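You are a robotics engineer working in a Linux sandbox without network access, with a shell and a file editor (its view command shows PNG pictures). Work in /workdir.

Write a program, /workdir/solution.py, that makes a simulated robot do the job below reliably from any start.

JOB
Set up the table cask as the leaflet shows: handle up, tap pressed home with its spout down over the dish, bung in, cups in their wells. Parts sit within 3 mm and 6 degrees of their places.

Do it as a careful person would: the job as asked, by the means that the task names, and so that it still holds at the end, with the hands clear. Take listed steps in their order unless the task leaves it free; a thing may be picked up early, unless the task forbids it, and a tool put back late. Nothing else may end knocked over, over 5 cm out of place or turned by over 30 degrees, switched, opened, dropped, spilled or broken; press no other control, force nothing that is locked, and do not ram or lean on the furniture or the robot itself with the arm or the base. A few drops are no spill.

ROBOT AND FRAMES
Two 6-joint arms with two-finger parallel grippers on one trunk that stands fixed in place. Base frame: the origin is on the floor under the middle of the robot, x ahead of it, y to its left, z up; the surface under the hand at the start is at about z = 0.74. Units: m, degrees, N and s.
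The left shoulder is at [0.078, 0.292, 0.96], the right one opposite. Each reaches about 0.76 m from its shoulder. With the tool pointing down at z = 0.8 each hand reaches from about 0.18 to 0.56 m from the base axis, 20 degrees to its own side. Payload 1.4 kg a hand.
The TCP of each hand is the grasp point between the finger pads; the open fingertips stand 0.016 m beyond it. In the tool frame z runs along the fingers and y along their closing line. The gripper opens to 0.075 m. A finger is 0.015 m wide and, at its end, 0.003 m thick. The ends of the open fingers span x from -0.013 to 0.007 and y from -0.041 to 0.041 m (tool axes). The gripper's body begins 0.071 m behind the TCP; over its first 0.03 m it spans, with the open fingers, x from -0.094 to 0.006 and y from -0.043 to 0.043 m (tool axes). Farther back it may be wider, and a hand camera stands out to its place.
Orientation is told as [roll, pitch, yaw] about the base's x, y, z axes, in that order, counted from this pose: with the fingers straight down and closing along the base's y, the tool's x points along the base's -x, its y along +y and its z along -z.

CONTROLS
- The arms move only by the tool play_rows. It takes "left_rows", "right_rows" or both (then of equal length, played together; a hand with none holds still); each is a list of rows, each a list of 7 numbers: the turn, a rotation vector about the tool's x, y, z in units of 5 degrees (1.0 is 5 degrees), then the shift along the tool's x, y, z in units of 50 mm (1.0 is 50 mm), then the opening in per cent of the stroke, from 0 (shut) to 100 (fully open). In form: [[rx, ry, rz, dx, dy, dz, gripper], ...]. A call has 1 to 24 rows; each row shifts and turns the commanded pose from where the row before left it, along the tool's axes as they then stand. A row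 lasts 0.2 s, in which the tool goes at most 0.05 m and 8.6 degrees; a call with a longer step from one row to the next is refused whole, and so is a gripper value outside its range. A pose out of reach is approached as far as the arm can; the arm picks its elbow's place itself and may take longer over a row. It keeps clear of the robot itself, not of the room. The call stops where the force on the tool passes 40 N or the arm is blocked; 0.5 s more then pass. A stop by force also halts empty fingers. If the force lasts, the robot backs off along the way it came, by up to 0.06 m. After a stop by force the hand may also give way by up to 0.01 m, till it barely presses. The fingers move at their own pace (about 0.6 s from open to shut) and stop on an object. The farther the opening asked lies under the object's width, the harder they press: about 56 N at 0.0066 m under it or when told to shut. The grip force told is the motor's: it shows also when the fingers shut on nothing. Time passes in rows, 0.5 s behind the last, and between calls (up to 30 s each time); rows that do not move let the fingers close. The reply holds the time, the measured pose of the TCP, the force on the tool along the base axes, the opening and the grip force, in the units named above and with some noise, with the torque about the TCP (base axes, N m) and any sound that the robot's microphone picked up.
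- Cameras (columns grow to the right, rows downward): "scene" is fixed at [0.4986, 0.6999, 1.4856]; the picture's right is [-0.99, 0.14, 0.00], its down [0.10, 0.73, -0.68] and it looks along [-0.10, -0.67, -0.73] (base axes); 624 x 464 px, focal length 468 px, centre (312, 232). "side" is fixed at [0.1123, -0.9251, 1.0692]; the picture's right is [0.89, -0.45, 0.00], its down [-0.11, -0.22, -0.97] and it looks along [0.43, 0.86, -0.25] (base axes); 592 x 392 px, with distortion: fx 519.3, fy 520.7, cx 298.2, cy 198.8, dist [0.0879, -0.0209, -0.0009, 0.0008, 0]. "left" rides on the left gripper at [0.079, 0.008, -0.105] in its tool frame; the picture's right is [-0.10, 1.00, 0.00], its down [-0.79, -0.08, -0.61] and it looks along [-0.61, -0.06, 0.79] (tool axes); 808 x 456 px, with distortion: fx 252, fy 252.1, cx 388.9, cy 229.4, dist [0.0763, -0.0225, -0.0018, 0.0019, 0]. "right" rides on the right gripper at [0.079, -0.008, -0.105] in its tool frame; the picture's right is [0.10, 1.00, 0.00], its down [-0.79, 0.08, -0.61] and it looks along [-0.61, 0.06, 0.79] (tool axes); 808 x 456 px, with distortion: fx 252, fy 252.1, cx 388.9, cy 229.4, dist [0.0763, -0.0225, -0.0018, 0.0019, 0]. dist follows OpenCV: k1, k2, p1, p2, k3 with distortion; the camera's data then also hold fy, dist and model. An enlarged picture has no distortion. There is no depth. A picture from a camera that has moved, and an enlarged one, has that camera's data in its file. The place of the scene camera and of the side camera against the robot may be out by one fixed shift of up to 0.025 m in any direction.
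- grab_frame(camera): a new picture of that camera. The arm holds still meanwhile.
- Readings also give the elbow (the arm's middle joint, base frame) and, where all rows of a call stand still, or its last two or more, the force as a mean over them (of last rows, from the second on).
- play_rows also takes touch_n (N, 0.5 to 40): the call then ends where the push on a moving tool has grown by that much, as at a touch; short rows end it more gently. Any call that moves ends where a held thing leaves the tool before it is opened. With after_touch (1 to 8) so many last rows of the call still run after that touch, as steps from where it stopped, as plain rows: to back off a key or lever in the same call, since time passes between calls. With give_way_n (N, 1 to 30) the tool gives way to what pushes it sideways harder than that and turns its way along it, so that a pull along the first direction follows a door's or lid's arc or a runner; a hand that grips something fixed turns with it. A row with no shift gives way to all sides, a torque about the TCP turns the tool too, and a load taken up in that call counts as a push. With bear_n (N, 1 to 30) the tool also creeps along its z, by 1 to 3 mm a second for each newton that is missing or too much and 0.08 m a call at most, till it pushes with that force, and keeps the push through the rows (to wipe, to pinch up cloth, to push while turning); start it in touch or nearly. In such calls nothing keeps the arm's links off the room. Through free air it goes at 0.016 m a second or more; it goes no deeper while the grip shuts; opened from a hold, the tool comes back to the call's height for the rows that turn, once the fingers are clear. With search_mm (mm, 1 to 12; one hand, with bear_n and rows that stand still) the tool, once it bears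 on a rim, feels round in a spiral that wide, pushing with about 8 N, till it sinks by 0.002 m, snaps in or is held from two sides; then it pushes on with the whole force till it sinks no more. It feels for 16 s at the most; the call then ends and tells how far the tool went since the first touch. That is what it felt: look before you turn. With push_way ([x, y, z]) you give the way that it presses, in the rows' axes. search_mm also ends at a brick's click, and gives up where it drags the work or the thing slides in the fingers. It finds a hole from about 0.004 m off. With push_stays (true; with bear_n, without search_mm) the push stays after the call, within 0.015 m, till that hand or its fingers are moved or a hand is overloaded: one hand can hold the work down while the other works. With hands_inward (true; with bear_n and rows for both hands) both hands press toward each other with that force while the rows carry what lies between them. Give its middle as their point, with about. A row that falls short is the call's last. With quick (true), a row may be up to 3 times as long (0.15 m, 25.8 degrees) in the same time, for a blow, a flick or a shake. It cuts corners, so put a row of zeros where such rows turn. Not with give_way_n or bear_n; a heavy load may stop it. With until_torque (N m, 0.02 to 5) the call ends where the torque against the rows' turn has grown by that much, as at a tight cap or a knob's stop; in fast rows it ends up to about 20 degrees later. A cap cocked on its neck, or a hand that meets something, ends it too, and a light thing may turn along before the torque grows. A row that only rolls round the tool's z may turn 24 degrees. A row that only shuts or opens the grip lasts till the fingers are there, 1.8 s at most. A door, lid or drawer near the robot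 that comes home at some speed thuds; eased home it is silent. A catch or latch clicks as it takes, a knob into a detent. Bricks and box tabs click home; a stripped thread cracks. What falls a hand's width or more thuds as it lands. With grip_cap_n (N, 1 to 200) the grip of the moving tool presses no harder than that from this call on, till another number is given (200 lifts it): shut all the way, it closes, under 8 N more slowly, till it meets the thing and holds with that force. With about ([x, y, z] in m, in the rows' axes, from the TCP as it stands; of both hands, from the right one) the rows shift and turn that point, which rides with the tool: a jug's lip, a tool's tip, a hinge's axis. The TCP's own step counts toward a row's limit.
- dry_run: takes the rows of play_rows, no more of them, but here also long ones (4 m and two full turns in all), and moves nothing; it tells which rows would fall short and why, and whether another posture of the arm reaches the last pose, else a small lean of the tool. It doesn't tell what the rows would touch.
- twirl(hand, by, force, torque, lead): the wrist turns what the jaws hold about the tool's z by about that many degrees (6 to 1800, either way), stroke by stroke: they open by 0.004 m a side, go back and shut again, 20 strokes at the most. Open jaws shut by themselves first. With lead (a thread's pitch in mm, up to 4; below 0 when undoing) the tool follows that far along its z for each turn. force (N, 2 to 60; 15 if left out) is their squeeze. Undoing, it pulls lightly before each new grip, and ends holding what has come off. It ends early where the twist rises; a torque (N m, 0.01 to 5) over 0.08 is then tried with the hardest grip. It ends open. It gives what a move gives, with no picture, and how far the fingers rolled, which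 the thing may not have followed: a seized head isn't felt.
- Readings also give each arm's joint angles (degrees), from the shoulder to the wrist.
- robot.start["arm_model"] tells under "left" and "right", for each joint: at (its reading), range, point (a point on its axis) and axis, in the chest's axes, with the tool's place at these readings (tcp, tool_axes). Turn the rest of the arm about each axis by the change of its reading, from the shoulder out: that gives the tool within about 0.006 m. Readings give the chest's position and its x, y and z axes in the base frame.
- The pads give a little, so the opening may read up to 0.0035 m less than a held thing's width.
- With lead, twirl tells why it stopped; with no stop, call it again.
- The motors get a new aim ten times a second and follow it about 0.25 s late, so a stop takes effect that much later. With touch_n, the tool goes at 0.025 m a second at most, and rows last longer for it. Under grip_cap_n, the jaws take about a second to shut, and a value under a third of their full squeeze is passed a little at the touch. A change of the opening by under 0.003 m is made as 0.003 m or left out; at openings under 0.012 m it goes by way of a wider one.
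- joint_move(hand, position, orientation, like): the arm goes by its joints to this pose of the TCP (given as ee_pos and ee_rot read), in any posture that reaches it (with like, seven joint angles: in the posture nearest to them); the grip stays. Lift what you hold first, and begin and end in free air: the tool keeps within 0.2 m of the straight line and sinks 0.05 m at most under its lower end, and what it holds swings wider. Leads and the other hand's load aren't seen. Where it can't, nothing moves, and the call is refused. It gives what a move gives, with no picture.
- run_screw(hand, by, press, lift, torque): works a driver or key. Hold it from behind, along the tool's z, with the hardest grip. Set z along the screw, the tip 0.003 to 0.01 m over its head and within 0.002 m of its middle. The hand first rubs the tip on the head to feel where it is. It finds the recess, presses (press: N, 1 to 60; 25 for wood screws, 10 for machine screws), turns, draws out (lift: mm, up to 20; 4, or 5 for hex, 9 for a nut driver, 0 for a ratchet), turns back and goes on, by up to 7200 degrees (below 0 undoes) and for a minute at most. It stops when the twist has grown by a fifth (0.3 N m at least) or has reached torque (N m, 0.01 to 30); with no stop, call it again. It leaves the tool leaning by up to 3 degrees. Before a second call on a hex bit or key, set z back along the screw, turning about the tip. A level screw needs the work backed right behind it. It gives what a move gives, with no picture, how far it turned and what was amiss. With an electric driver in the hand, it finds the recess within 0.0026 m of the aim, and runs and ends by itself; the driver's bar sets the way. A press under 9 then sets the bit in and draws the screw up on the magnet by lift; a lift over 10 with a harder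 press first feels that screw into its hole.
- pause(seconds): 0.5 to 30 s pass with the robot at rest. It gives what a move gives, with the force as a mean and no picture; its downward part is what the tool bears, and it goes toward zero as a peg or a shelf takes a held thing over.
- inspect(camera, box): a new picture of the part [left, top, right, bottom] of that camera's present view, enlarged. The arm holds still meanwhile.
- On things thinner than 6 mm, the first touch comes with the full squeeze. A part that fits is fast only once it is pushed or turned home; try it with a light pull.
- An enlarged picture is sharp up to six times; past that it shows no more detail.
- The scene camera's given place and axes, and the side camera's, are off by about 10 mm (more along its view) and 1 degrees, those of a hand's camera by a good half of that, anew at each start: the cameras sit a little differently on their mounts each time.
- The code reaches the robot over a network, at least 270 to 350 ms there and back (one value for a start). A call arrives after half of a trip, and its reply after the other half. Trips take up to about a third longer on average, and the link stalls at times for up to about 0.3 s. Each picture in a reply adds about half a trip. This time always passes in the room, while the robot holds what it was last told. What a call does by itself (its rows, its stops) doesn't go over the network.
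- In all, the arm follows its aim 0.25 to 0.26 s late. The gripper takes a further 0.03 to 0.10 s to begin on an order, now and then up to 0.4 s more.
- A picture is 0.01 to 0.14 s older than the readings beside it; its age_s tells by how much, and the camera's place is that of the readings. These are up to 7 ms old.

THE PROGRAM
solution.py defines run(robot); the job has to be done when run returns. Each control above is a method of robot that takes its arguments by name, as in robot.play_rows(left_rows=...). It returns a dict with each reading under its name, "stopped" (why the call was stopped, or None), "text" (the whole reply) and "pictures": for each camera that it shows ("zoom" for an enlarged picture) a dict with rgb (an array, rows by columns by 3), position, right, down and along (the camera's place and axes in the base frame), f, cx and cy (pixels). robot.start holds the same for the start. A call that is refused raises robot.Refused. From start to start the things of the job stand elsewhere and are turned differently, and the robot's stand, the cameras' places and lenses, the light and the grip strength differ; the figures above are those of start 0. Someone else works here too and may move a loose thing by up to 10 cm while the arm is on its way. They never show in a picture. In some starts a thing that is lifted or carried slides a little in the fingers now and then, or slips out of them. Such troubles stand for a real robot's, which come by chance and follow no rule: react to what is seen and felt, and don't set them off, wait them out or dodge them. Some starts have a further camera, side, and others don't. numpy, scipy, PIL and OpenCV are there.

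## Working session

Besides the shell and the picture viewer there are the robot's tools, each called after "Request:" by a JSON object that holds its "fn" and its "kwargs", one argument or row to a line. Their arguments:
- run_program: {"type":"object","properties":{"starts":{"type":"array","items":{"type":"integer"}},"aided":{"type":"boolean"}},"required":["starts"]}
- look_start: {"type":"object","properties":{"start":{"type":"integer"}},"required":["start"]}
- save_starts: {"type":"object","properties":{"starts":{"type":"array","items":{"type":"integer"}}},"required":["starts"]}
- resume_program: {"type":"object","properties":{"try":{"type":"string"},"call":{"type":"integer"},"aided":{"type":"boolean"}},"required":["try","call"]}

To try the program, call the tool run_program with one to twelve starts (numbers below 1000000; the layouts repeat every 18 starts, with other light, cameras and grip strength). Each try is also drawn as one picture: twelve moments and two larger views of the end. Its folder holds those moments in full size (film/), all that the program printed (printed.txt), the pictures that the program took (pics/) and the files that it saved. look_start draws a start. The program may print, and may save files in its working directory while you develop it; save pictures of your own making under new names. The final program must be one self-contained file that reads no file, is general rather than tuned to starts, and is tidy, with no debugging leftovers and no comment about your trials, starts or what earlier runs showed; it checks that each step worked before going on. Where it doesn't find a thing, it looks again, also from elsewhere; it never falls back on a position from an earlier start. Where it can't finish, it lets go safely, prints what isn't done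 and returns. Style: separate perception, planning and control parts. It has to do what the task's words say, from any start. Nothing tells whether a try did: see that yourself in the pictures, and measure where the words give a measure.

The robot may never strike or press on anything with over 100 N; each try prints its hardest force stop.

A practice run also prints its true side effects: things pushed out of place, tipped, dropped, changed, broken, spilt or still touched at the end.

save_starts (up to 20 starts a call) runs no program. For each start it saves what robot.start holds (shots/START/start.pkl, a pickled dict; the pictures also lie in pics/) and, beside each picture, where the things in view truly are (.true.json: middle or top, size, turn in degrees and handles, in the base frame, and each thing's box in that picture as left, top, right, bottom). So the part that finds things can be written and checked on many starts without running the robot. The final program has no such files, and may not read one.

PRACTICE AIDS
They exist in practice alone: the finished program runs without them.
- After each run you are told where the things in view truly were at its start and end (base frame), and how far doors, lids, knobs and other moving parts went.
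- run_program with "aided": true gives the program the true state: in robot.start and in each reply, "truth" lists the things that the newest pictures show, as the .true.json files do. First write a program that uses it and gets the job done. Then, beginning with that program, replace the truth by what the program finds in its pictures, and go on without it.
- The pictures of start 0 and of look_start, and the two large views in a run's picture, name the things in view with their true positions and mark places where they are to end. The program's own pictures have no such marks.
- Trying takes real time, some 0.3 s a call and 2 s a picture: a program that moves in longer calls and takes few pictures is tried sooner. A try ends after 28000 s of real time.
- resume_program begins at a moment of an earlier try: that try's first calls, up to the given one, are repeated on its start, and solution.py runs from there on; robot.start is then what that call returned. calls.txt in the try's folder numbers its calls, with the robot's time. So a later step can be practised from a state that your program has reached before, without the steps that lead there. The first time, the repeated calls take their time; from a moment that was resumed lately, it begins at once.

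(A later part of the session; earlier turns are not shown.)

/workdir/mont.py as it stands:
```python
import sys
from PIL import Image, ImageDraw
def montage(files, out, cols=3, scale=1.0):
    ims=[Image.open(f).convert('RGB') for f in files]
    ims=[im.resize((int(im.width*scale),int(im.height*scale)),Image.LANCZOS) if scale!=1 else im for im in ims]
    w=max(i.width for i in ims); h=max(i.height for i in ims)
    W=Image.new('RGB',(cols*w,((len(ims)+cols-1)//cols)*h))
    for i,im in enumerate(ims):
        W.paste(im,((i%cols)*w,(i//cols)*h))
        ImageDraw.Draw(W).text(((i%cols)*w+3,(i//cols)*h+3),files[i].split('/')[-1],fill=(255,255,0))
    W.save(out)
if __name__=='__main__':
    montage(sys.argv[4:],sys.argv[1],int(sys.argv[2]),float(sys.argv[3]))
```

Request:
{"fn": "run_program", "kwargs": {
  "starts": [5]
}}

```text
start 5: the program ran to its end; ended at 92 s after 67 calls; force stops 0; side effects: none; picture: runs/003_start5/film.png
truly, at the start (base frame, m): cask plinth middle [0.524, -0.149, 0.752], turned -95.0 degrees; cask saddle middle [0.559, 0.093, 0.789], turned -79.0 degrees; cask saddle middle [0.618, 0.104, 0.789], turned -79.0 degrees; table cask middle [0.599, -0.372, 0.816], turned -79.0 degrees; wooden bung middle [0.546, 0.274, 0.754], turned -76.0 degrees; drip dish middle [0.414, 0.23, 0.751], turned -144.0 degrees; tasting cup middle [0.253, -0.24, 0.763], turned 108.0 degrees; tasting cup middle [0.723, -0.444, 0.763], turned 83.0 degrees; tasting cup middle [0.356, -0.174, 0.763], turned -158.0 degrees; tasting cup middle [0.366, -0.564, 0.763], turned -83.0 degrees; brass tap middle [0.33, 0.136, 0.749], turned 64.0 degrees; tap block middle [0.45, 0.08, 0.75], turned -90.0 degrees; saddle rack middle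 [0.588, 0.098, 0.748], turned -79.0 degrees
truly, at the end (base frame, m): cask plinth middle [0.524, -0.149, 0.752], turned -95.0 degrees; cask saddle middle [0.559, 0.093, 0.789], turned -79.0 degrees; cask saddle middle [0.618, 0.104, 0.789], turned -79.0 degrees; table cask middle [0.599, -0.372, 0.816], turned -79.0 degrees; wooden bung middle [0.546, 0.274, 0.754], turned -76.0 degrees; drip dish middle [0.414, 0.23, 0.751], turned -144.0 degrees; tasting cup middle [0.253, -0.24, 0.763], turned 108.0 degrees; tasting cup middle [0.723, -0.444, 0.763], turned 83.0 degrees; tasting cup middle [0.356, -0.174, 0.763], turned -158.0 degrees; tasting cup middle [0.366, -0.564, 0.763], turned -83.0 degrees; brass tap middle [0.33, 0.136, 0.749], turned 64.0 degrees; tap block middle [0.45, 0.08, 0.75], turned -90.0 degrees; saddle rack middle [0.588, 0.098, 0.748], turned -79.0 degrees
1.4] fkerr [-0.019 -0.136 -0.042] []
pause t 63.4 err [-9.7  6.7  0.5] [0.697 1.099 0.372] dq [ 0.586 -1.191  1.218  1.012 -0.525  0.709] F [-6.6, 0.5, -1.3] fkerr [ 0.65  -0.096  0.267] []
pause t 67.3 err [-9.2  6.3  0.9] [0.698 1.098 0.272] dq [ 0.586 -1.191  1.118  1.012 -0.425  0.709] F [-6.1, 0.1, -0.7] fkerr [0.574 0.061 0.518] []
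go t 69.7 err [10.7 -0.6 -2.9] [-0.396 -1.002  0.496] dq [-0.298  1.549 -1.282 -1.067  0.7   -0.798] F [3.4, 0.4, 0.8] fkerr [-0.055  0.094 -0.16 ] []
pause t 71.5 err [ 7.4  0.2 -2. ] [-0.4   -0.5   -0.102] dq [-0.198  1.249 -1.082 -0.467  0.5   -0.098] F [4.4, 0.5, 0.7] fkerr [-0.257 -0.274 -0.007] []
pause t 75.4 err [ 7.   0.3 -2.1] [-0.4   -0.4   -0.001] dq [-0.098  1.249 -1.082 -0.467  0.5   -0.098] F [3.8, 1.0, -0.3] fkerr [-0.032  0.057  0.093] []
go t 77.4 err [ 6.7 -0.9  3.8] [ 0.204 -1.499  0.303] dq [-0.242 -0.297 -0.591 -0.612  0.5   -0.542] F [-5.3, -2.4, -1.4] fkerr [ 0.144 -0.022  0.038] []
pause t 79.3 err [ 4.1 -1.4  4.3] [-0.1   -0.8   -0.001] dq [-0.242  0.003 -1.091  0.488  0.4   -0.242] F [-6.4, -3.6, -1.4] fkerr [ 0.044 -0.203 -0.083] []
pause t 83.1 err [ 4.3 -1.   4.4] [-0.099 -0.8    0.099] dq [-0.242  0.003 -1.191  0.488  0.4   -0.242] F [-6.6, -4.0, -1.2] fkerr [ 0.271 -0.408  0.19 ] []
go t 85.8 err [ -5.5   1.8 -10.7] [ 0.862  3.785 -0.826] dq [ 0.3    1.137 -1.258  3.922  0.4    1.3  ] F [2.9, 0.7, 0.2] fkerr [ 0.024  0.051 -0.018] []
pause t 87.6 err [ 0.5  0.3 -3.5] [ 0.212  1.299 -0.356] dq [ 0.2    0.937 -0.958  1.322  0.4    0.5  ] F [3.9, 0.3, 0.1] fkerr [0.171 0.287 0.057] []
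pause t 91.5 err [ 0.2  0.  -3.8] [ 0.213  1.299 -0.456] dq [ 0.1    0.937 -0.858  1.222  0.4    0.5  ] F [4.2, 1.2, 1.1] fkerr [ 0.275 -0.096 -0.037] []
t: 91.5
left_ee_pos: [0.4502, 0.3, 0.9462]
left_ee_rot: [0.4, -58.7, -0.8]
left_contact_force: [4.2, 1.2, 1.1]
left_mean force: [3.73, 1.08, 0.76]
left_wrist_torque: [0.04, 0.05, -0.05]
left_grip_width: 0.0751
left_gripper_force: 0.0
left_joint angles: [-0.1, -8.2, 0.0, 138.5, -9.0, 89.6, -0.5]
left_elbow: [0.042, 0.3003, 1.2209]
right_ee_pos: [0.2522, -0.4765, 1.0164]
right_ee_rot: [-0.6, 0.4, -0.6]
right_contact_force: [0.5, -0.3, -0.7]
right_mean force: [0.13, 0.1, -0.03]
right_wrist_torque: [0.04, 0.01, 0.03]
right_grip_width: 0.0751
right_gripper_force: 0.0
right_joint angles: [-36.5, 5.5, 0.0, 90.6, 83.9, 90.7, -35.9]
right_elbow: [0.096, -0.3268, 1.2231]
chest position: [0.0, -0.0001, 0.9601]
chest axes: [[1.0, 0.0, 0.0], [0.0, 1.0, 0.0], [0.0, 0.0, 1.0]]
```

```bash
cd /workdir && cat $(ls -d runs/*/ | tail -1)printed.txt | cut -c1-200 | head -72
```

```text
zero t 1.0 err [0.1 0.1 0. ] [-0.1    0.001  0.   ] dq [ 0.061 -0.051  0.086 -0.025  0.056 -0.036] F [0.4, 0.4, -0.6] fkerr [-0.24   0.134 -0.07 ] []
zero t 2.1 err [0.1 0.1 0. ] [-0.1    0.001  0.   ] dq [ 0.061 -0.051  0.086 -0.025  0.056 -0.036] F [0.3, -0.3, 1.2] fkerr [-0.24   0.134 -0.07 ] []
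zero t 3.2 err [0.1 0.  0. ] [-0.1    0.001  0.   ] dq [ 0.061 -0.051  0.086 -0.025  0.056 -0.036] F [-0.1, -1.0, 0.0] fkerr [-0.24   0.234 -0.07 ] []
go t 5.6 err [-13.9  -2.4  -0.1] [0.069 1.601 1.833] dq [-0.305 -1.726  2.059  1.105 -0.994 -1.952] F [-4.5, -0.2, -1.3] fkerr [ 0.153 -0.063  0.01 ] []
zero t 6.7 err [-11.2  -0.7   0.3] [0.184 0.901 0.667] dq [-0.005 -1.726  2.059  0.505 -0.594 -0.552] F [-4.6, -0.9, -1.9] fkerr [-0.167  0.464 -0.009] []
zero t 7.7 err [-11.1  -0.6   0.4] [0.184 0.901 0.667] dq [-0.005 -1.726  2.059  0.505 -0.594 -0.552] F [-4.7, -0.9, -1.4] fkerr [-0.267  0.364 -0.109] []
zero t 8.8 err [-11.   -0.6   0.5] [0.184 0.901 0.667] dq [-0.005 -1.726  2.059  0.505 -0.594 -0.552] F [-4.2, -0.6, -1.1] fkerr [-0.367  0.364 -0.209] []
step 0 1 t 9.8 err [-10.4  -0.4  -0.1] [0.184 0.801 0.667] dq [ 0.015 -1.546  1.95   0.434 -0.588 -0.533] F [-4.8, -0.4, -2.3] fkerr [-0.215  0.398 -0.13 ] []
step 0 1 t 10.9 err [-9.2 -0.1 -0.4] [0.184 0.801 0.667] dq [ 0.035 -1.366  1.743  0.363 -0.481 -0.514] F [-5.5, -1.1, -1.8] fkerr [-0.173  0.104  0.143] []
step 0 1 t 12.0 err [-9.1  0.3 -0.2] [0.185 0.701 0.667] dq [ 0.054 -1.387  1.738  0.29  -0.474 -0.495] F [-5.4, -0.7, -1.3] fkerr [ 0.054 -0.119  0.176] []
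step 0 1 t 13.0 err [-8.7  0.4 -0.1] [0.279 0.601 0.701] dq [ 0.074 -1.308  1.733  0.216 -0.467 -0.477] F [-6.2, -0.8, -1.3] fkerr [-0.038 -0.044 -0.336] []
step 0 1 t 14.1 err [-8.3  0.4 -0. ] [0.28  0.501 0.601] dq [ 0.094 -1.33   1.73   0.142 -0.461 -0.458] F [-5.3, -0.3, -2.0] fkerr [-0.114  0.132 -0.21 ] []
step 0 1 t 15.2 err [-7.6  0.1  0.6] [0.281 0.401 0.602] dq [ 0.013 -1.452  1.728  0.066 -0.454 -0.44 ] F [-5.4, -1.2, -1.5] fkerr [-0.387 -0.066  0.062] []
step 0 1 t 16.2 err [-6.9  0.5 -0.2] [0.281 0.401 0.602] dq [ 0.033 -1.174  1.528 -0.01  -0.448 -0.422] F [-4.8, -1.4, -1.9] fkerr [ 0.084 -0.18   0.148] []
step 0 1 t 17.3 err [-7.4  0.7  0.2] [0.281 0.301 0.602] dq [ 0.052 -1.397  1.729 -0.087 -0.441 -0.403] F [-4.9, -1.5, -2.6] fkerr [ 0.035 -0.321  0.256] []
step 0 -1 t 18.3 err [-5.9  0.6  1. ] [0.281 0.201 0.602] dq [ 0.033 -1.174  1.328 -0.01  -0.448 -0.422] F [-4.5, -1.3, -2.0] fkerr [-0.015 -0.162 -0.036] []
step 0 -1 t 19.3 err [-4.8  0.8  1.1] [0.281 0.201 0.602] dq [ 0.113 -0.952  1.028  0.066 -0.454 -0.44 ] F [-3.2, -0.1, -0.2] fkerr [-0.204  0.321 -0.136] []
step 0 -1 t 20.4 err [-3.8  0.8  1.1] [0.281 0.201 0.602] dq [ 0.094 -0.73   0.73   0.142 -0.461 -0.458] F [-2.9, 0.2, -1.5] fkerr [-0.204  0.321 -0.136] []
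step 0 -1 t 21.4 err [-2.7  0.7  1.2] [0.281 0.201 0.602] dq [-0.026 -0.508  0.433  0.216 -0.467 -0.477] F [-1.8, -0.4, -0.1] fkerr [-0.215 -0.262 -0.236] []
step 0 -1 t 22.5 err [-1.8  1.1  1.3] [0.282 0.101 0.602] dq [ 0.054 -0.287  0.138  0.29  -0.474 -0.495] F [0.7, -0.5, 0.9] fkerr [-0.204  0.021 -0.336] []
step 0 -1 t 23.6 err [-0.8  0.9  1.3] [0.282 0.101 0.602] dq [ 0.035 -0.066 -0.157  0.363 -0.481 -0.514] F [1.0, 0.1, 0.2] fkerr [-0.204  0.221 -0.336] []
step 0 -1 t 24.7 err [0.1 1.  1.3] [0.282 0.101 0.602] dq [ 0.015  0.154 -0.45   0.434 -0.488 -0.533] F [1.7, -0.4, 1.7] fkerr [-0.104  0.121 -0.336] []
step 0 -1 t 25.8 err [0.7 0.9 0.8] [0.281 0.201 0.602] dq [-0.005  0.374 -0.641  0.405 -0.494 -0.552] F [3.3, 0.6, 2.5] fkerr [ 0.264  0.216 -0.275] []
step 1 1 t 26.8 err [0.3 0.5 0.4] [0.281 0.301 0.602] dq [-0.156  0.343 -0.499  0.388 -0.545 -0.593] F [4.1, -0.2, 1.7] fkerr [ 0.212 -0.367 -0.383] []
step 1 1 t 27.9 err [ 0.3 -0.4  0.4] [0.281 0.301 0.602] dq [-0.306  0.311 -0.456  0.37  -0.596 -0.734] F [2.2, 0.0, 0.8] fkerr [ 0.212 -0.467 -0.383] []
step 1 1 t 29.0 err [ 0.2 -1.4  0.3] [0.281 0.301 0.502] dq [-0.356  0.178 -0.412  0.352 -0.647 -0.776] F [2.7, -0.7, 0.7] fkerr [0.238 0.294 0.37 ] []
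step 1 1 t 30.0 err [ 0.2 -1.6  0.4] [0.281 0.301 0.402] dq [-0.406  0.145 -0.368  0.334 -0.598 -0.717] F [1.7, -1.2, 1.4] fkerr [0.184 0.041 0.272] []
step 1 1 t 31.1 err [ 0.  -1.8  0.1] [0.281 0.301 0.402] dq [-0.456  0.111 -0.322  0.315 -0.649 -0.658] F [1.7, -1.1, 1.4] fkerr [0.291 0.076 0.573] []
step 1 1 t 32.1 err [-0.1 -1.7 -0. ] [0.281 0.301 0.402] dq [-0.405  0.077 -0.275  0.296 -0.6   -0.599] F [2.0, -0.9, 0.3] fkerr [0.242 0.204 0.676] []
step 1 1 t 33.2 err [-0.3 -1.9  0.2] [0.281 0.301 0.402] dq [-0.455  0.042 -0.128  0.277 -0.65  -0.64 ] F [1.9, -0.8, 0.9] fkerr [-0.104  0.097 -0.032] []
step 1 1 t 34.4 err [-0.3 -2.1  0.1] [0.281 0.301 0.402] dq [-0.504  0.006 -0.08   0.257 -0.601 -0.681] F [0.4, -1.1, 0.8] fkerr [-0.16  -0.234  0.07 ] []
step 1 -1 t 35.4 err [-0.3 -1.1 -0. ] [0.281 0.301 0.402] dq [-0.355  0.042 -0.128  0.277 -0.55  -0.54 ] F [0.9, -0.3, 0.6] fkerr [-0.16  -0.234  0.17 ] []
step 1 -1 t 36.5 err [-0.3 -0.1 -0. ] [0.281 0.301 0.402] dq [-0.205  0.077 -0.275  0.296 -0.5   -0.399] F [0.2, 0.1, -0.3] fkerr [ 0.289 -0.169  0.678] []
step 1 -1 t 37.5 err [-0.3  0.5 -0. ] [0.282 0.3   0.302] dq [-0.056  0.111 -0.222  0.315 -0.449 -0.258] F [0.6, 0.2, 1.2] fkerr [-0.16   0.166  0.17 ] []
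step 1 -1 t 38.5 err [-0.3  0.9 -0. ] [0.282 0.3   0.302] dq [-0.006  0.145 -0.268  0.334 -0.398 -0.117] F [2.8, 0.8, 1.5] fkerr [-0.064  0.086  0.17 ] []
step 1 -1 t 39.6 err [-0.4  1.7 -0. ] [0.282 0.3   0.202] dq [ 0.144  0.178 -0.312  0.352 -0.347  0.024] F [2.2, -0.2, 1.2] fkerr [0.036 0.286 0.17 ] []
step 1 -1 t 40.6 err [-0.4  2.4 -0.1] [0.282 0.3   0.202] dq [ 0.194  0.211 -0.356  0.37  -0.296  0.166] F [2.0, -0.5, 0.2] fkerr [ 0.131 -0.094  0.27 ] []
step 1 -1 t 41.9 err [-0.4  2.9 -0.1] [0.282 0.3   0.102] dq [ 0.244  0.243 -0.399  0.388 -0.245  0.207] F [0.7, 0.6, 0.9] fkerr [ 0.226 -0.351  0.27 ] []
step 1 -1 t 43.0 err [-0.4  3.6 -0.2] [0.282 0.3   0.102] dq [ 0.395  0.274 -0.441  0.405 -0.194  0.348] F [2.2, 1.1, 1.8] fkerr [ 0.226 -0.051  0.37 ] []
step 2 1 t 44.0 err [-0.4  3.5 -1.2] [0.282 0.3   0.102] dq [ 0.395  0.292 -0.237  0.183 -0.194  0.348] F [0.9, 0.7, 0.5] fkerr [0.226 0.049 0.37 ] []
step 2 1 t 45.2 err [-0.4  3.4 -2.1] [0.282 0.3   0.102] dq [ 0.395  0.309 -0.031 -0.04  -0.194  0.348] F [1.4, 0.5, -0.3] fkerr [0.226 0.149 0.27 ] []
step 2 1 t 46.2 err [-0.4  3.4 -3.1] [0.282 0.3   0.102] dq [ 0.395  0.324  0.176 -0.262 -0.194  0.348] F [1.0, 0.5, -0.2] fkerr [0.226 0.149 0.27 ] []
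step 2 1 t 47.3 err [-0.4  3.3 -4. ] [0.282 0.3   0.102] dq [ 0.395  0.339  0.384 -0.485 -0.194  0.348] F [1.9, 1.1, 0.0] fkerr [0.226 0.249 0.17 ] []
step 2 1 t 48.3 err [-0.4  3.3 -5. ] [0.282 0.3   0.102] dq [ 0.395  0.353  0.593 -0.708 -0.194  0.348] F [0.6, 0.1, -0.5] fkerr [0.226 0.249 0.17 ] []
step 2 1 t 49.4 err [-0.4  3.2 -5.9] [0.282 0.3   0.102] dq [ 0.295  0.367  0.803 -0.832 -0.194  0.348] F [-1.3, 0.8, -1.3] fkerr [-0.098 -0.39   0.001] []
step 2 1 t 50.5 err [-0.3  3.1 -6.8] [0.282 0.3   0.102] dq [ 0.295  0.379  1.014 -1.055 -0.194  0.348] F [-1.1, 0.4, -1.7] fkerr [-0.198 -0.29  -0.099] []
step 2 1 t 51.5 err [-0.8  3.  -7.7] [0.282 0.4   0.102] dq [ 0.295  0.39   1.126 -1.179 -0.194  0.348] F [-0.2, 0.3, -1.5] fkerr [ 0.335 -0.185  0.24 ] []
step 2 -1 t 52.6 err [-0.9  3.  -6.7] [0.282 0.4   0.102] dq [ 0.295  0.379  0.914 -0.855 -0.194  0.348] F [-0.7, 0.0, -1.8] fkerr [ 0.018 -0.243  0.172] []
step 2 -1 t 53.7 err [-0.8  3.  -5.6] [0.282 0.4   0.102] dq [ 0.295  0.367  0.703 -0.632 -0.194  0.348] F [-0.7, 0.1, -1.7] fkerr [-0.082 -0.243  0.072] []
step 2 -1 t 54.7 err [-0.8  3.  -4.5] [0.282 0.4   0.102] dq [ 0.295  0.353  0.493 -0.508 -0.194  0.348] F [0.6, -0.3, -1.0] fkerr [ 0.335 -0.185  0.04 ] []
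step 2 -1 t 55.8 err [-0.9  3.  -3.1] [0.282 0.4   0.102] dq [ 0.295  0.339  0.284 -0.285 -0.194  0.348] F [1.5, -0.3, -0.8] fkerr [ 0.435 -0.185 -0.36 ] []
step 2 -1 t 56.8 err [-0.9  3.  -2.2] [0.282 0.4   0.102] dq [ 0.295  0.324  0.076 -0.062 -0.194  0.348] F [1.3, 0.7, -0.4] fkerr [ 0.435 -0.185 -0.26 ] []
step 2 -1 t 57.8 err [-0.9  3.  -1.2] [0.282 0.4   0.102] dq [ 0.295  0.309 -0.131  0.16  -0.194  0.348] F [1.9, 1.4, 0.9] fkerr [ 0.435 -0.185 -0.26 ] []
step 2 -1 t 58.9 err [-0.9  3.1 -0.2] [0.282 0.4   0.102] dq [ 0.295  0.292 -0.337  0.383 -0.194  0.348] F [1.9, 0.6, 1.4] fkerr [ 0.435 -0.285 -0.26 ] []
step 2 -1 t 59.9 err [-0.9  2.9  0.7] [0.282 0.4   0.102] dq [ 0.295  0.274 -0.441  0.605 -0.194  0.348] F [2.5, 0.4, 1.5] fkerr [-0.015 -0.148 -0.667] []
go t 61.6 err [-14.8   6.8  -2.6] [0.864 2.398 0.389] dq [ 0.586 -1.391  1.718  2.012 -0.725  0.909] F [-5.4, 0.3, -1.4] fkerr [-0.019 -0.136 -0.042] []
pause t 63.4 err [-9.7  6.7  0.5] [0.697 1.099 0.372] dq [ 0.586 -1.191  1.218  1.012 -0.525  0.709] F [-6.6, 0.5, -1.3] fkerr [ 0.65  -0.096  0.267] []
pause t 67.3 err [-9.2  6.3  0.9] [0.698 1.098 0.272] dq [ 0.586 -1.191  1.118  1.012 -0.425  0.709] F [-6.1, 0.1, -0.7] fkerr [0.574 0.061 0.518] []
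go t 69.7 err [10.7 -0.6 -2.9] [-0.396 -1.002  0.496] dq [-0.298  1.549 -1.282 -1.067  0.7   -0.798] F [3.4, 0.4, 0.8] fkerr [-0.055  0.094 -0.16 ] []
pause t 71.5 err [ 7.4  0.2 -2. ] [-0.4   -0.5   -0.102] dq [-0.198  1.249 -1.082 -0.467  0.5   -0.098] F [4.4, 0.5, 0.7] fkerr [-0.257 -0.274 -0.007] []
pause t 75.4 err [ 7.   0.3 -2.1] [-0.4   -0.4   -0.001] dq [-0.098  1.249 -1.082 -0.467  0.5   -0.098] F [3.8, 1.0, -0.3] fkerr [-0.032  0.057  0.093] []
go t 77.4 err [ 6.7 -0.9  3.8] [ 0.204 -1.499  0.303] dq [-0.242 -0.297 -0.591 -0.612  0.5   -0.542] F [-5.3, -2.4, -1.4] fkerr [ 0.144 -0.022  0.038] []
pause t 79.3 err [ 4.1 -1.4  4.3] [-0.1   -0.8   -0.001] dq [-0.242  0.003 -1.091  0.488  0.4   -0.242] F [-6.4, -3.6, -1.4] fkerr [ 0.044 -0.203 -0.083] []
pause t 83.1 err [ 4.3 -1.   4.4] [-0.099 -0.8    0.099] dq [-0.242  0.003 -1.191  0.488  0.4   -0.242] F [-6.6, -4.0, -1.2] fkerr [ 0.271 -0.408  0.19 ] []
go t 85.8 err [ -5.5   1.8 -10.7] [ 0.862  3.785 -0.826] dq [ 0.3    1.137 -1.258  3.922  0.4    1.3  ] F [2.9, 0.7, 0.2] fkerr [ 0.024  0.051 -0.018] []
pause t 87.6 err [ 0.5  0.3 -3.5] [ 0.212  1.299 -0.356] dq [ 0.2    0.937 -0.958  1.322  0.4    0.5  ] F [3.9, 0.3, 0.1] fkerr [0.171 0.287 0.057] []
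pause t 91.5 err [ 0.2  0.  -3.8] [ 0.213  1.299 -0.456] dq [ 0.1    0.937 -0.858  1.222  0.4    0.5  ] F [4.2, 1.2, 1.1] fkerr [ 0.275 -0.096 -0.037] []
t: 91.5
left_ee_pos: [0.4502, 0.3, 0.9462]
left_ee_rot: [0.4, -58.7, -0.8]
left_contact_force: [4.2, 1.2, 1.1]
left_mean force: [3.73, 1.08, 0.76]
```

```bash
cd /workdir
cat > dev/e2.py <<'EOF'
import pickle
def proj(p,X):
    d=np.asarray(X)-p['position']; x=d@p['right']; y=d@p['down']; z=d@p['along']
    return np.array([p['cx']+p['f']*x/z,p['cy']+p['f']*y/z]),z
def zoom(robot,cam,p,X,size):
    u,z=proj(p,X); H,W=p['rgb'].shape[:2]
    h=max(H/6,p['f']*size/z); w=h*W/H
    if not(0<u[0]<W and 0<u[1]<H): return None
    l=np.clip(u[0]-w/2,0,W-w); t=np.clip(u[1]-h/2,0,H-h)
    return robot.inspect(camera=cam,box=[int(l),int(t),int(l+w),int(t+h)])['pictures']['zoom']
def run(robot):
    tr=robot.start['truth']; out=[]
    for cam in ('scene','side'):
        p=robot.start['pictures'][cam]; seen=set()
        for t in tr:
            if t['name'] in seen or t['name'] in ('cask saddle','tap block'): continue
            seen.add(t['name'])
            z=zoom(robot,cam,p,t['centre'],max(t['size'])*1.3)
            if z: out.append((cam,t['name'],z))
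        for h in ('left','right'):
            z=zoom(robot,cam,p,np.array(robot.start[h+'_ee_pos'])+[0.02,0,0.09],0.3)
            if z: out.append((cam,h,z))
    pickle.dump((robot.start,out),open('zooms.pkl','wb'))
    print([(i+1,o[0],o[1]) for i,o in enumerate(out)])
EOF
cat dev/kin0.py dev/e2.py > solution.py
```

```text
(no output)
```

Request:
{"fn": "run_program", "kwargs": {
  "starts": [0,4,12],
  "aided": true
}}

```text
start 0: the program ran to its end; ended at 8 s after 17 calls; force stops 0; side effects: none; picture: runs/004_start0/film.png
truly, at the start (base frame, m): cask plinth middle [0.5, -0.04, 0.752], turned -90.0 degrees; cask saddle middle [0.578, 0.169, 0.789], turned -83.0 degrees; cask saddle middle [0.637, 0.176, 0.789], turned -83.0 degrees; table cask middle [0.612, -0.276, 0.816], turned -94.0 degrees; wooden bung middle [0.541, 0.124, 0.754], turned -147.0 degrees; drip dish middle [0.556, 0.39, 0.751], turned -104.0 degrees; tasting cup middle [0.327, 0.01, 0.763], turned -10.0 degrees; tasting cup middle [0.373, -0.283, 0.763], turned -23.0 degrees; tasting cup middle [0.472, -0.268, 0.763], turned 157.0 degrees; tasting cup middle [0.532, -0.481, 0.763], turned 13.0 degrees; brass tap middle [0.333, 0.154, 0.749], turned 134.0 degrees; tap block middle [0.474, 0.193, 0.75], turned -105.0 degrees; saddle rack middle [0.608, 0.173, 0.748], turned -83.0 degrees
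truly, at the end (base frame, m): cask plinth middle [0.5, -0.04, 0.752], turned -90.0 degrees; cask saddle middle [0.578, 0.169, 0.789], turned -83.0 degrees; cask saddle middle [0.637, 0.176, 0.789], turned -83.0 degrees; table cask middle [0.612, -0.276, 0.816], turned -94.0 degrees; wooden bung middle [0.541, 0.124, 0.754], turned -147.0 degrees; drip dish middle [0.556, 0.39, 0.751], turned -104.0 degrees; tasting cup middle [0.327, 0.01, 0.763], turned -10.0 degrees; tasting cup middle [0.373, -0.283, 0.763], turned -23.0 degrees; tasting cup middle [0.472, -0.268, 0.763], turned 157.0 degrees; tasting cup middle [0.532, -0.481, 0.763], turned 13.0 degrees; brass tap middle [0.333, 0.154, 0.749], turned 134.0 degrees; tap block middle [0.474, 0.193, 0.75], turned -105.0 degrees; saddle rack middle [0.608, 0.173, 0.748], turned -83.0 degrees
[(1, 'scene', 'cask plinth'), (2, 'scene', 'table cask'), (3, 'scene', 'wooden bung'), (4, 'scene', 'drip dish'), (5, 'scene', 'tasting cup'), (6, 'scene', 'brass tap'), (7, 'scene', 'saddle rack'), (8, 'scene', 'left'), (9, 'side', 'cask plinth'), (10, 'side', 'table cask'), (11, 'side', 'wooden bung'), (12, 'side', 'drip dish'), (13, 'side', 'tasting cup'), (14, 'side', 'brass tap'), (15, 'side', 'saddle rack'), (16, 'side', 'left'), (17, 'side', 'right')]

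start 4: the program ran to its end; ended at 9 s after 18 calls; force stops 0; side effects: none; picture: runs/004_start4/film.png
truly, at the start (base frame, m): cask plinth middle [0.475, 0.111, 0.752], turned -88.0 degrees; cask saddle middle [0.546, 0.322, 0.789], turned -88.0 degrees; cask saddle middle [0.606, 0.324, 0.789], turned -88.0 degrees; table cask middle [0.487, -0.355, 0.816], turned -170.0 degrees; wooden bung middle [0.662, 0.451, 0.754], turned 48.0 degrees; drip dish middle [0.371, 0.382, 0.751], turned -53.0 degrees; tasting cup middle [0.53, -0.2, 0.763], turned -94.0 degrees; tasting cup middle [0.276, -0.125, 0.763], turned -11.0 degrees; tasting cup middle [0.438, -0.175, 0.763], turned 110.0 degrees; tasting cup middle [0.623, -0.1, 0.763], turned 138.0 degrees; brass tap middle [0.653, 0.116, 0.749], turned -8.0 degrees; tap block middle [0.45, 0.33, 0.75], turned -90.0 degrees; saddle rack middle [0.576, 0.323, 0.748], turned -88.0 degrees
truly, at the end (base frame, m): cask plinth middle [0.475, 0.111, 0.752], turned -88.0 degrees; cask saddle middle [0.546, 0.322, 0.789], turned -88.0 degrees; cask saddle middle [0.606, 0.324, 0.789], turned -88.0 degrees; table cask middle [0.487, -0.355, 0.816], turned -170.0 degrees; wooden bung middle [0.662, 0.451, 0.754], turned 48.0 degrees; drip dish middle [0.371, 0.382, 0.751], turned -53.0 degrees; tasting cup middle [0.53, -0.2, 0.763], turned -94.0 degrees; tasting cup middle [0.276, -0.125, 0.763], turned -11.0 degrees; tasting cup middle [0.438, -0.175, 0.763], turned 110.0 degrees; tasting cup middle [0.623, -0.1, 0.763], turned 138.0 degrees; brass tap middle [0.653, 0.116, 0.749], turned -8.0 degrees; tap block middle [0.45, 0.33, 0.75], turned -90.0 degrees; saddle rack middle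 [0.576, 0.323, 0.748], turned -88.0 degrees
[(1, 'scene', 'cask plinth'), (2, 'scene', 'table cask'), (3, 'scene', 'wooden bung'), (4, 'scene', 'drip dish'), (5, 'scene', 'tasting cup'), (6, 'scene', 'brass tap'), (7, 'scene', 'saddle rack'), (8, 'scene', 'left'), (9, 'scene', 'right'), (10, 'side', 'cask plinth'), (11, 'side', 'table cask'), (12, 'side', 'wooden bung'), (13, 'side', 'drip dish'), (14, 'side', 'tasting cup'), (15, 'side', 'brass tap'), (16, 'side', 'saddle rack'), (17, 'side', 'left'), (18, 'side', 'right')]

start 12: the program ran to its end; ended at 8 s after 16 calls; force stops 0; side effects: none; picture: runs/004_start12/film.png
truly, at the start (base frame, m): cask plinth middle [0.517, 0.091, 0.752], turned -97.0 degrees; cask saddle middle [0.551, 0.355, 0.789], turned -112.0 degrees; cask saddle middle [0.607, 0.333, 0.789], turned -112.0 degrees; table cask middle [0.459, -0.173, 0.816], turned 6.0 degrees; wooden bung middle [0.284, 0.245, 0.754], turned 22.0 degrees; drip dish middle [0.615, 0.504, 0.751], turned -64.0 degrees; tasting cup middle [0.345, -0.115, 0.763], turned -47.0 degrees; tasting cup middle [0.357, -0.241, 0.763], turned -95.0 degrees; tasting cup middle [0.628, -0.283, 0.763], turned 40.0 degrees; tasting cup middle [0.508, -0.32, 0.763], turned -77.0 degrees; brass tap middle [0.452, 0.467, 0.749], turned -112.0 degrees; tap block middle [0.45, 0.33, 0.75], turned -90.0 degrees
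truly, at the end (base frame, m): cask plinth middle [0.517, 0.091, 0.752], turned -97.0 degrees; cask saddle middle [0.551, 0.355, 0.789], turned -112.0 degrees; cask saddle middle [0.607, 0.333, 0.789], turned -112.0 degrees; table cask middle [0.459, -0.173, 0.816], turned 6.0 degrees; wooden bung middle [0.284, 0.245, 0.754], turned 22.0 degrees; drip dish middle [0.615, 0.504, 0.751], turned -64.0 degrees; tasting cup middle [0.345, -0.115, 0.763], turned -47.0 degrees; tasting cup middle [0.357, -0.241, 0.763], turned -95.0 degrees; tasting cup middle [0.628, -0.283, 0.763], turned 40.0 degrees; tasting cup middle [0.508, -0.32, 0.763], turned -77.0 degrees; brass tap middle [0.452, 0.467, 0.749], turned -112.0 degrees; tap block middle [0.45, 0.33, 0.75], turned -90.0 degrees
[(1, 'scene', 'cask plinth'), (2, 'scene', 'table cask'), (3, 'scene', 'wooden bung'), (4, 'scene', 'drip dish'), (5, 'scene', 'tasting cup'), (6, 'scene', 'brass tap'), (7, 'scene', 'left'), (8, 'scene', 'right'), (9, 'side', 'cask plinth'), (10, 'side', 'table cask'), (11, 'side', 'wooden bung'), (12, 'side', 'drip dish'), (13, 'side', 'tasting cup'), (14, 'side', 'brass tap'), (15, 'side', 'left'), (16, 'side', 'right')]
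```

```bash
cd /workdir && ls runs runs/*start12
```

```text
runs:
002_start5
003_start5
004_start0
004_start12
004_start4

runs/004_start12:
calls.txt
film
film.png
pics
printed.txt
solution.py
zooms.pkl
```

```bash
cd /workdir && python3 mont.py /tmp/a.png 3 1 runs/004_start4/pics/00{2,3,6,7}_zoom.png runs/004_start0/pics/0{06,10}_zoom.png runs/004_start12/pics/0{04,06,14}_zoom.png;  python3 mont.py /tmp/b.png 3 1 runs/004_start4/pics/0{08,16,17}_zoom.png runs/004_start0/pics/0{08,15,17}_zoom.png runs/004_start12/pics/0{07,08,15}_zoom.png
```

```text
(no output)
```

View /tmp/a.png

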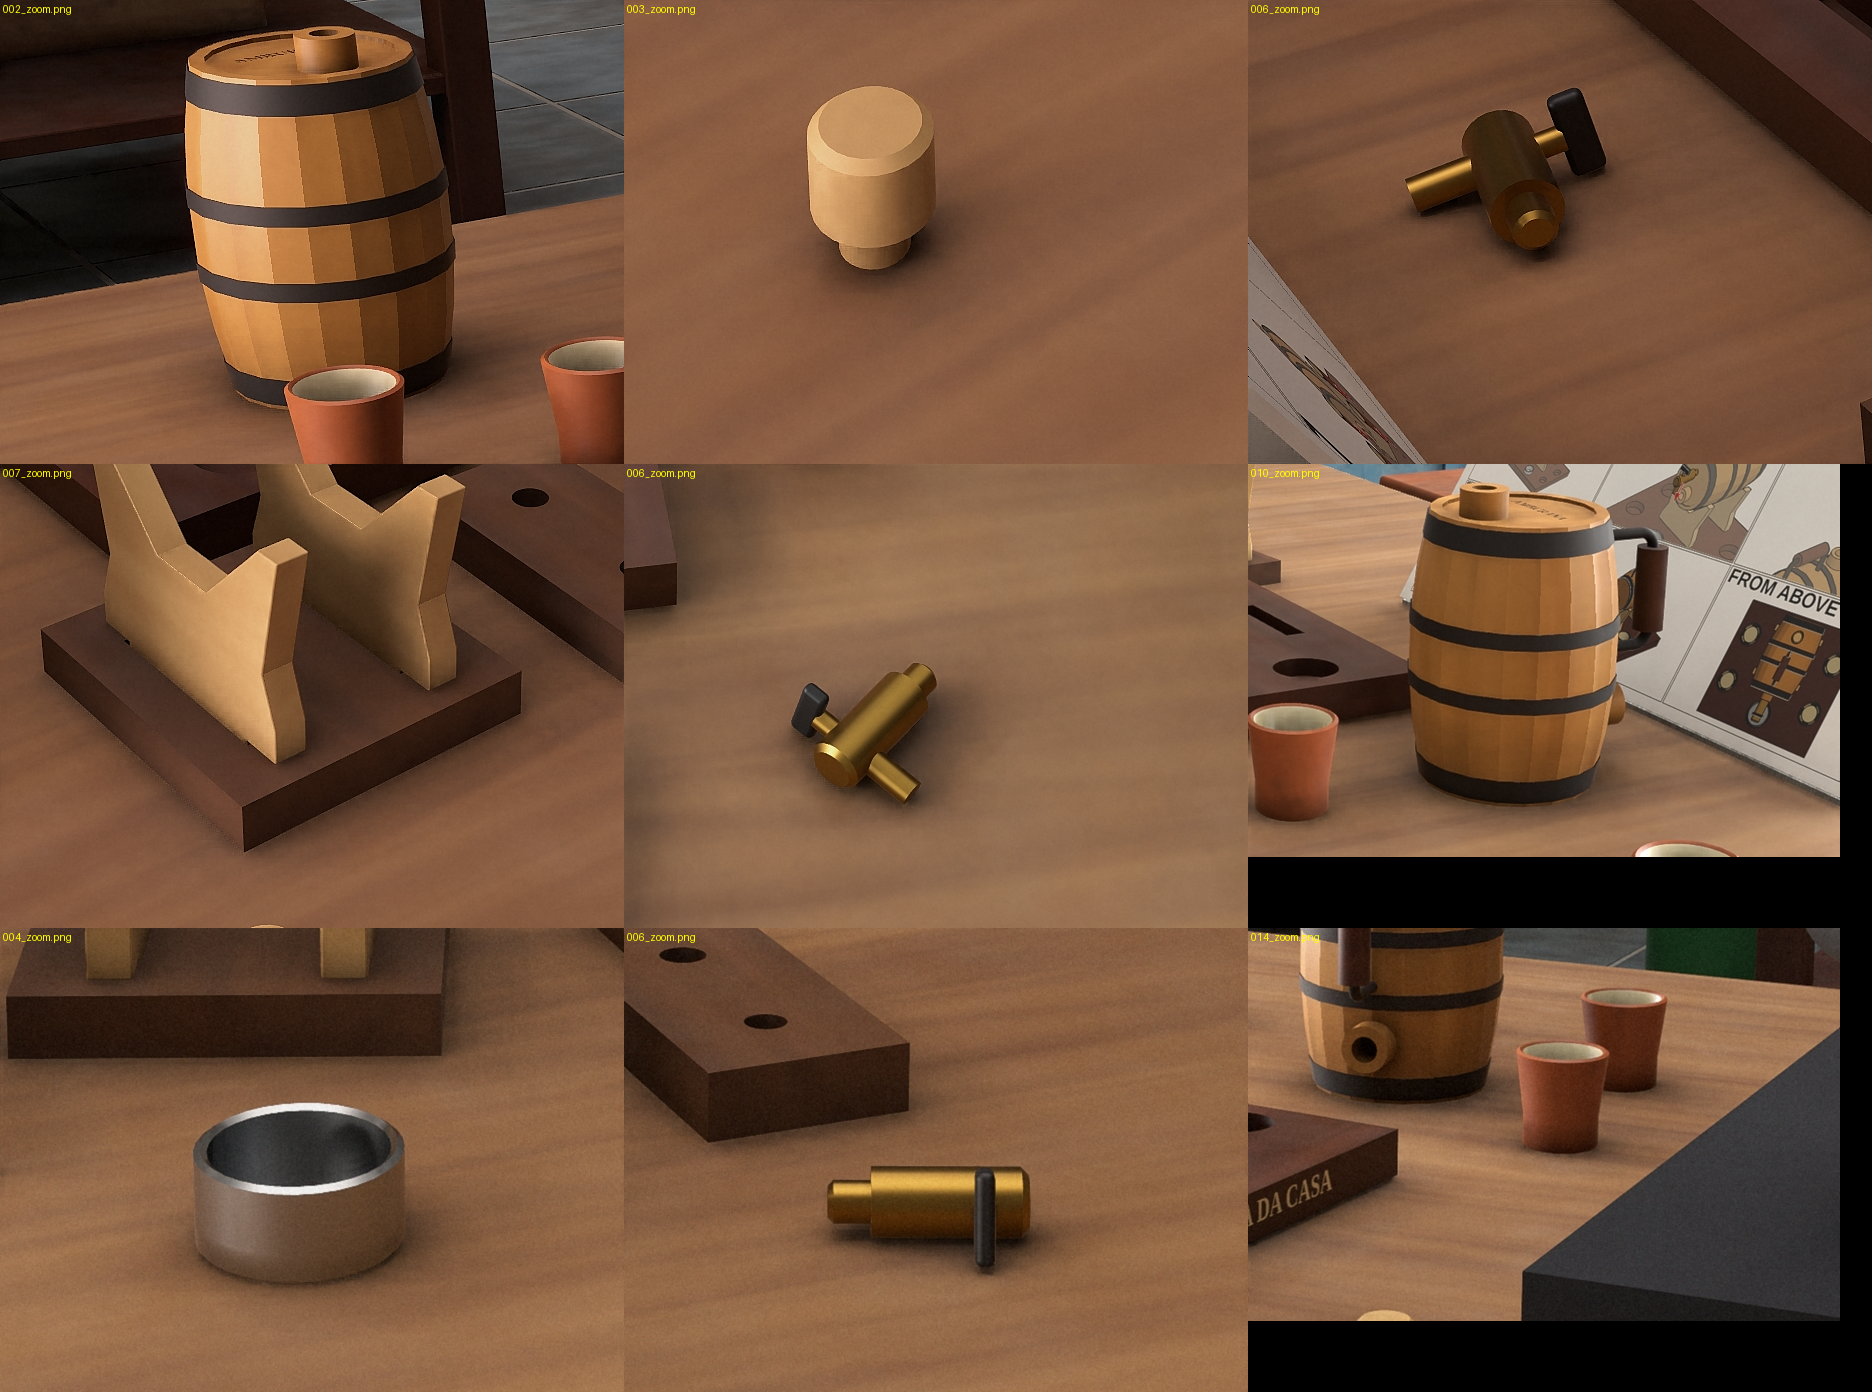

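View /tmp/b.png

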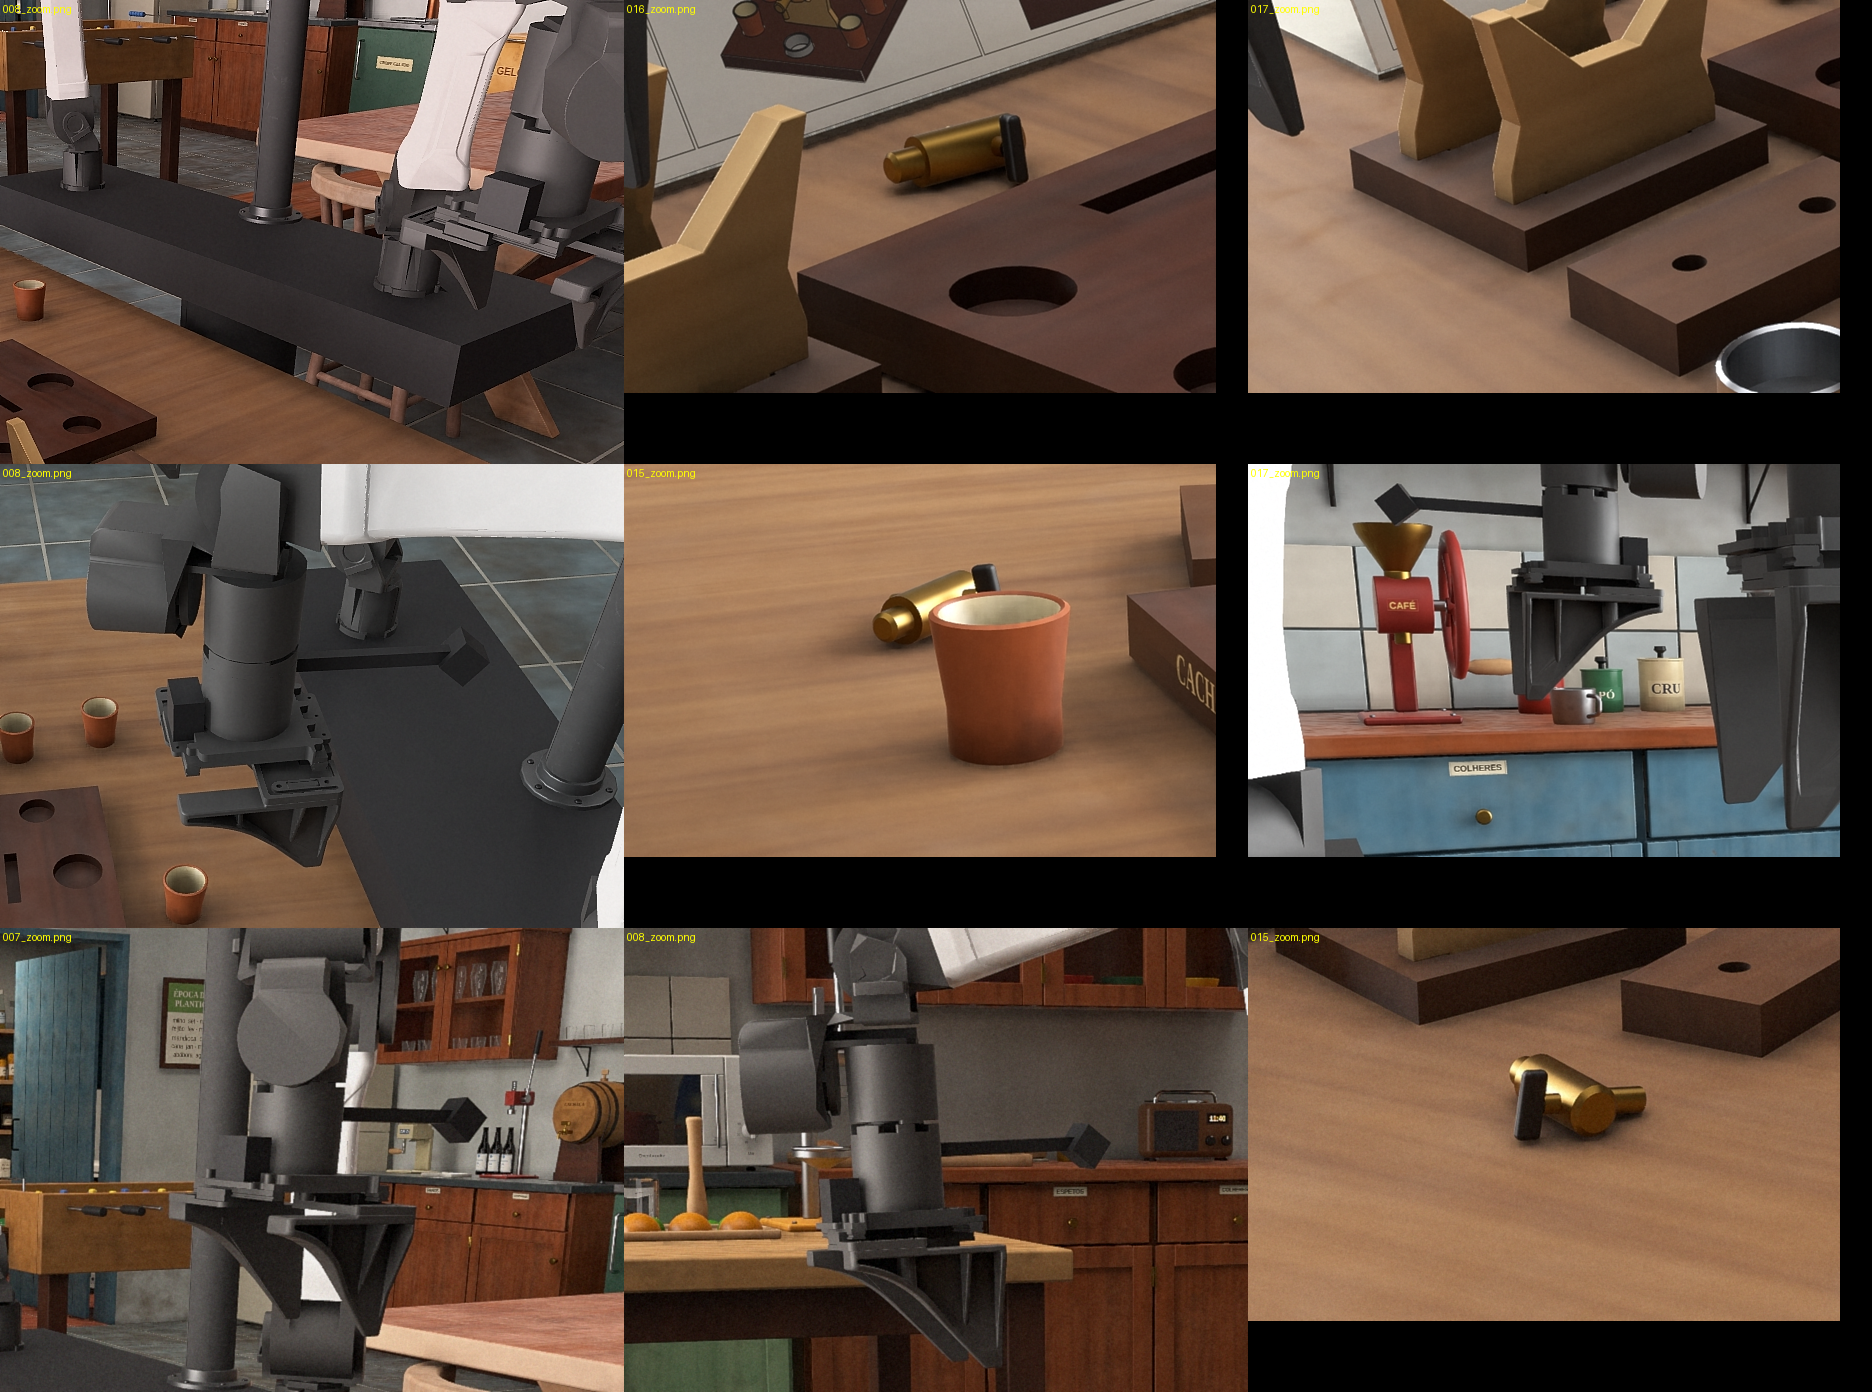

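```bash
cd /workdir && ls . dev runs && python3 - <<'EOF'
import json
for f in ['runs/004_start12/pics/008_zoom.json','runs/004_start0/pics/017_zoom.json']:
    print(open(f).read())
EOF
```

```text
.:
dev
mont.py
pics
runs
shots
solution.py
start0

dev:
e1.py
e2.py
kin0.py

runs:
002_start5
003_start5
004_start0
004_start12
004_start4
{"position": [0.8628, 1.2796, 1.1495], "right": [-0.9149, 0.4037, 0.0], "down": [0.1005, 0.2278, -0.9685], "along": [-0.391, -0.8861, -0.249], "f": 2687.5, "cx": 594.5, "cy": 763.2, "age_s": 0.048}
{"position": [0.1123, -0.9251, 1.0692], "right": [0.8935, -0.4491, 0.0], "down": [-0.113, -0.2248, -0.9678], "along": [0.4346, 0.8648, -0.2515], "f": 1358.1, "cx": 712.9, "cy": 511.5, "age_s": 0.11}
```

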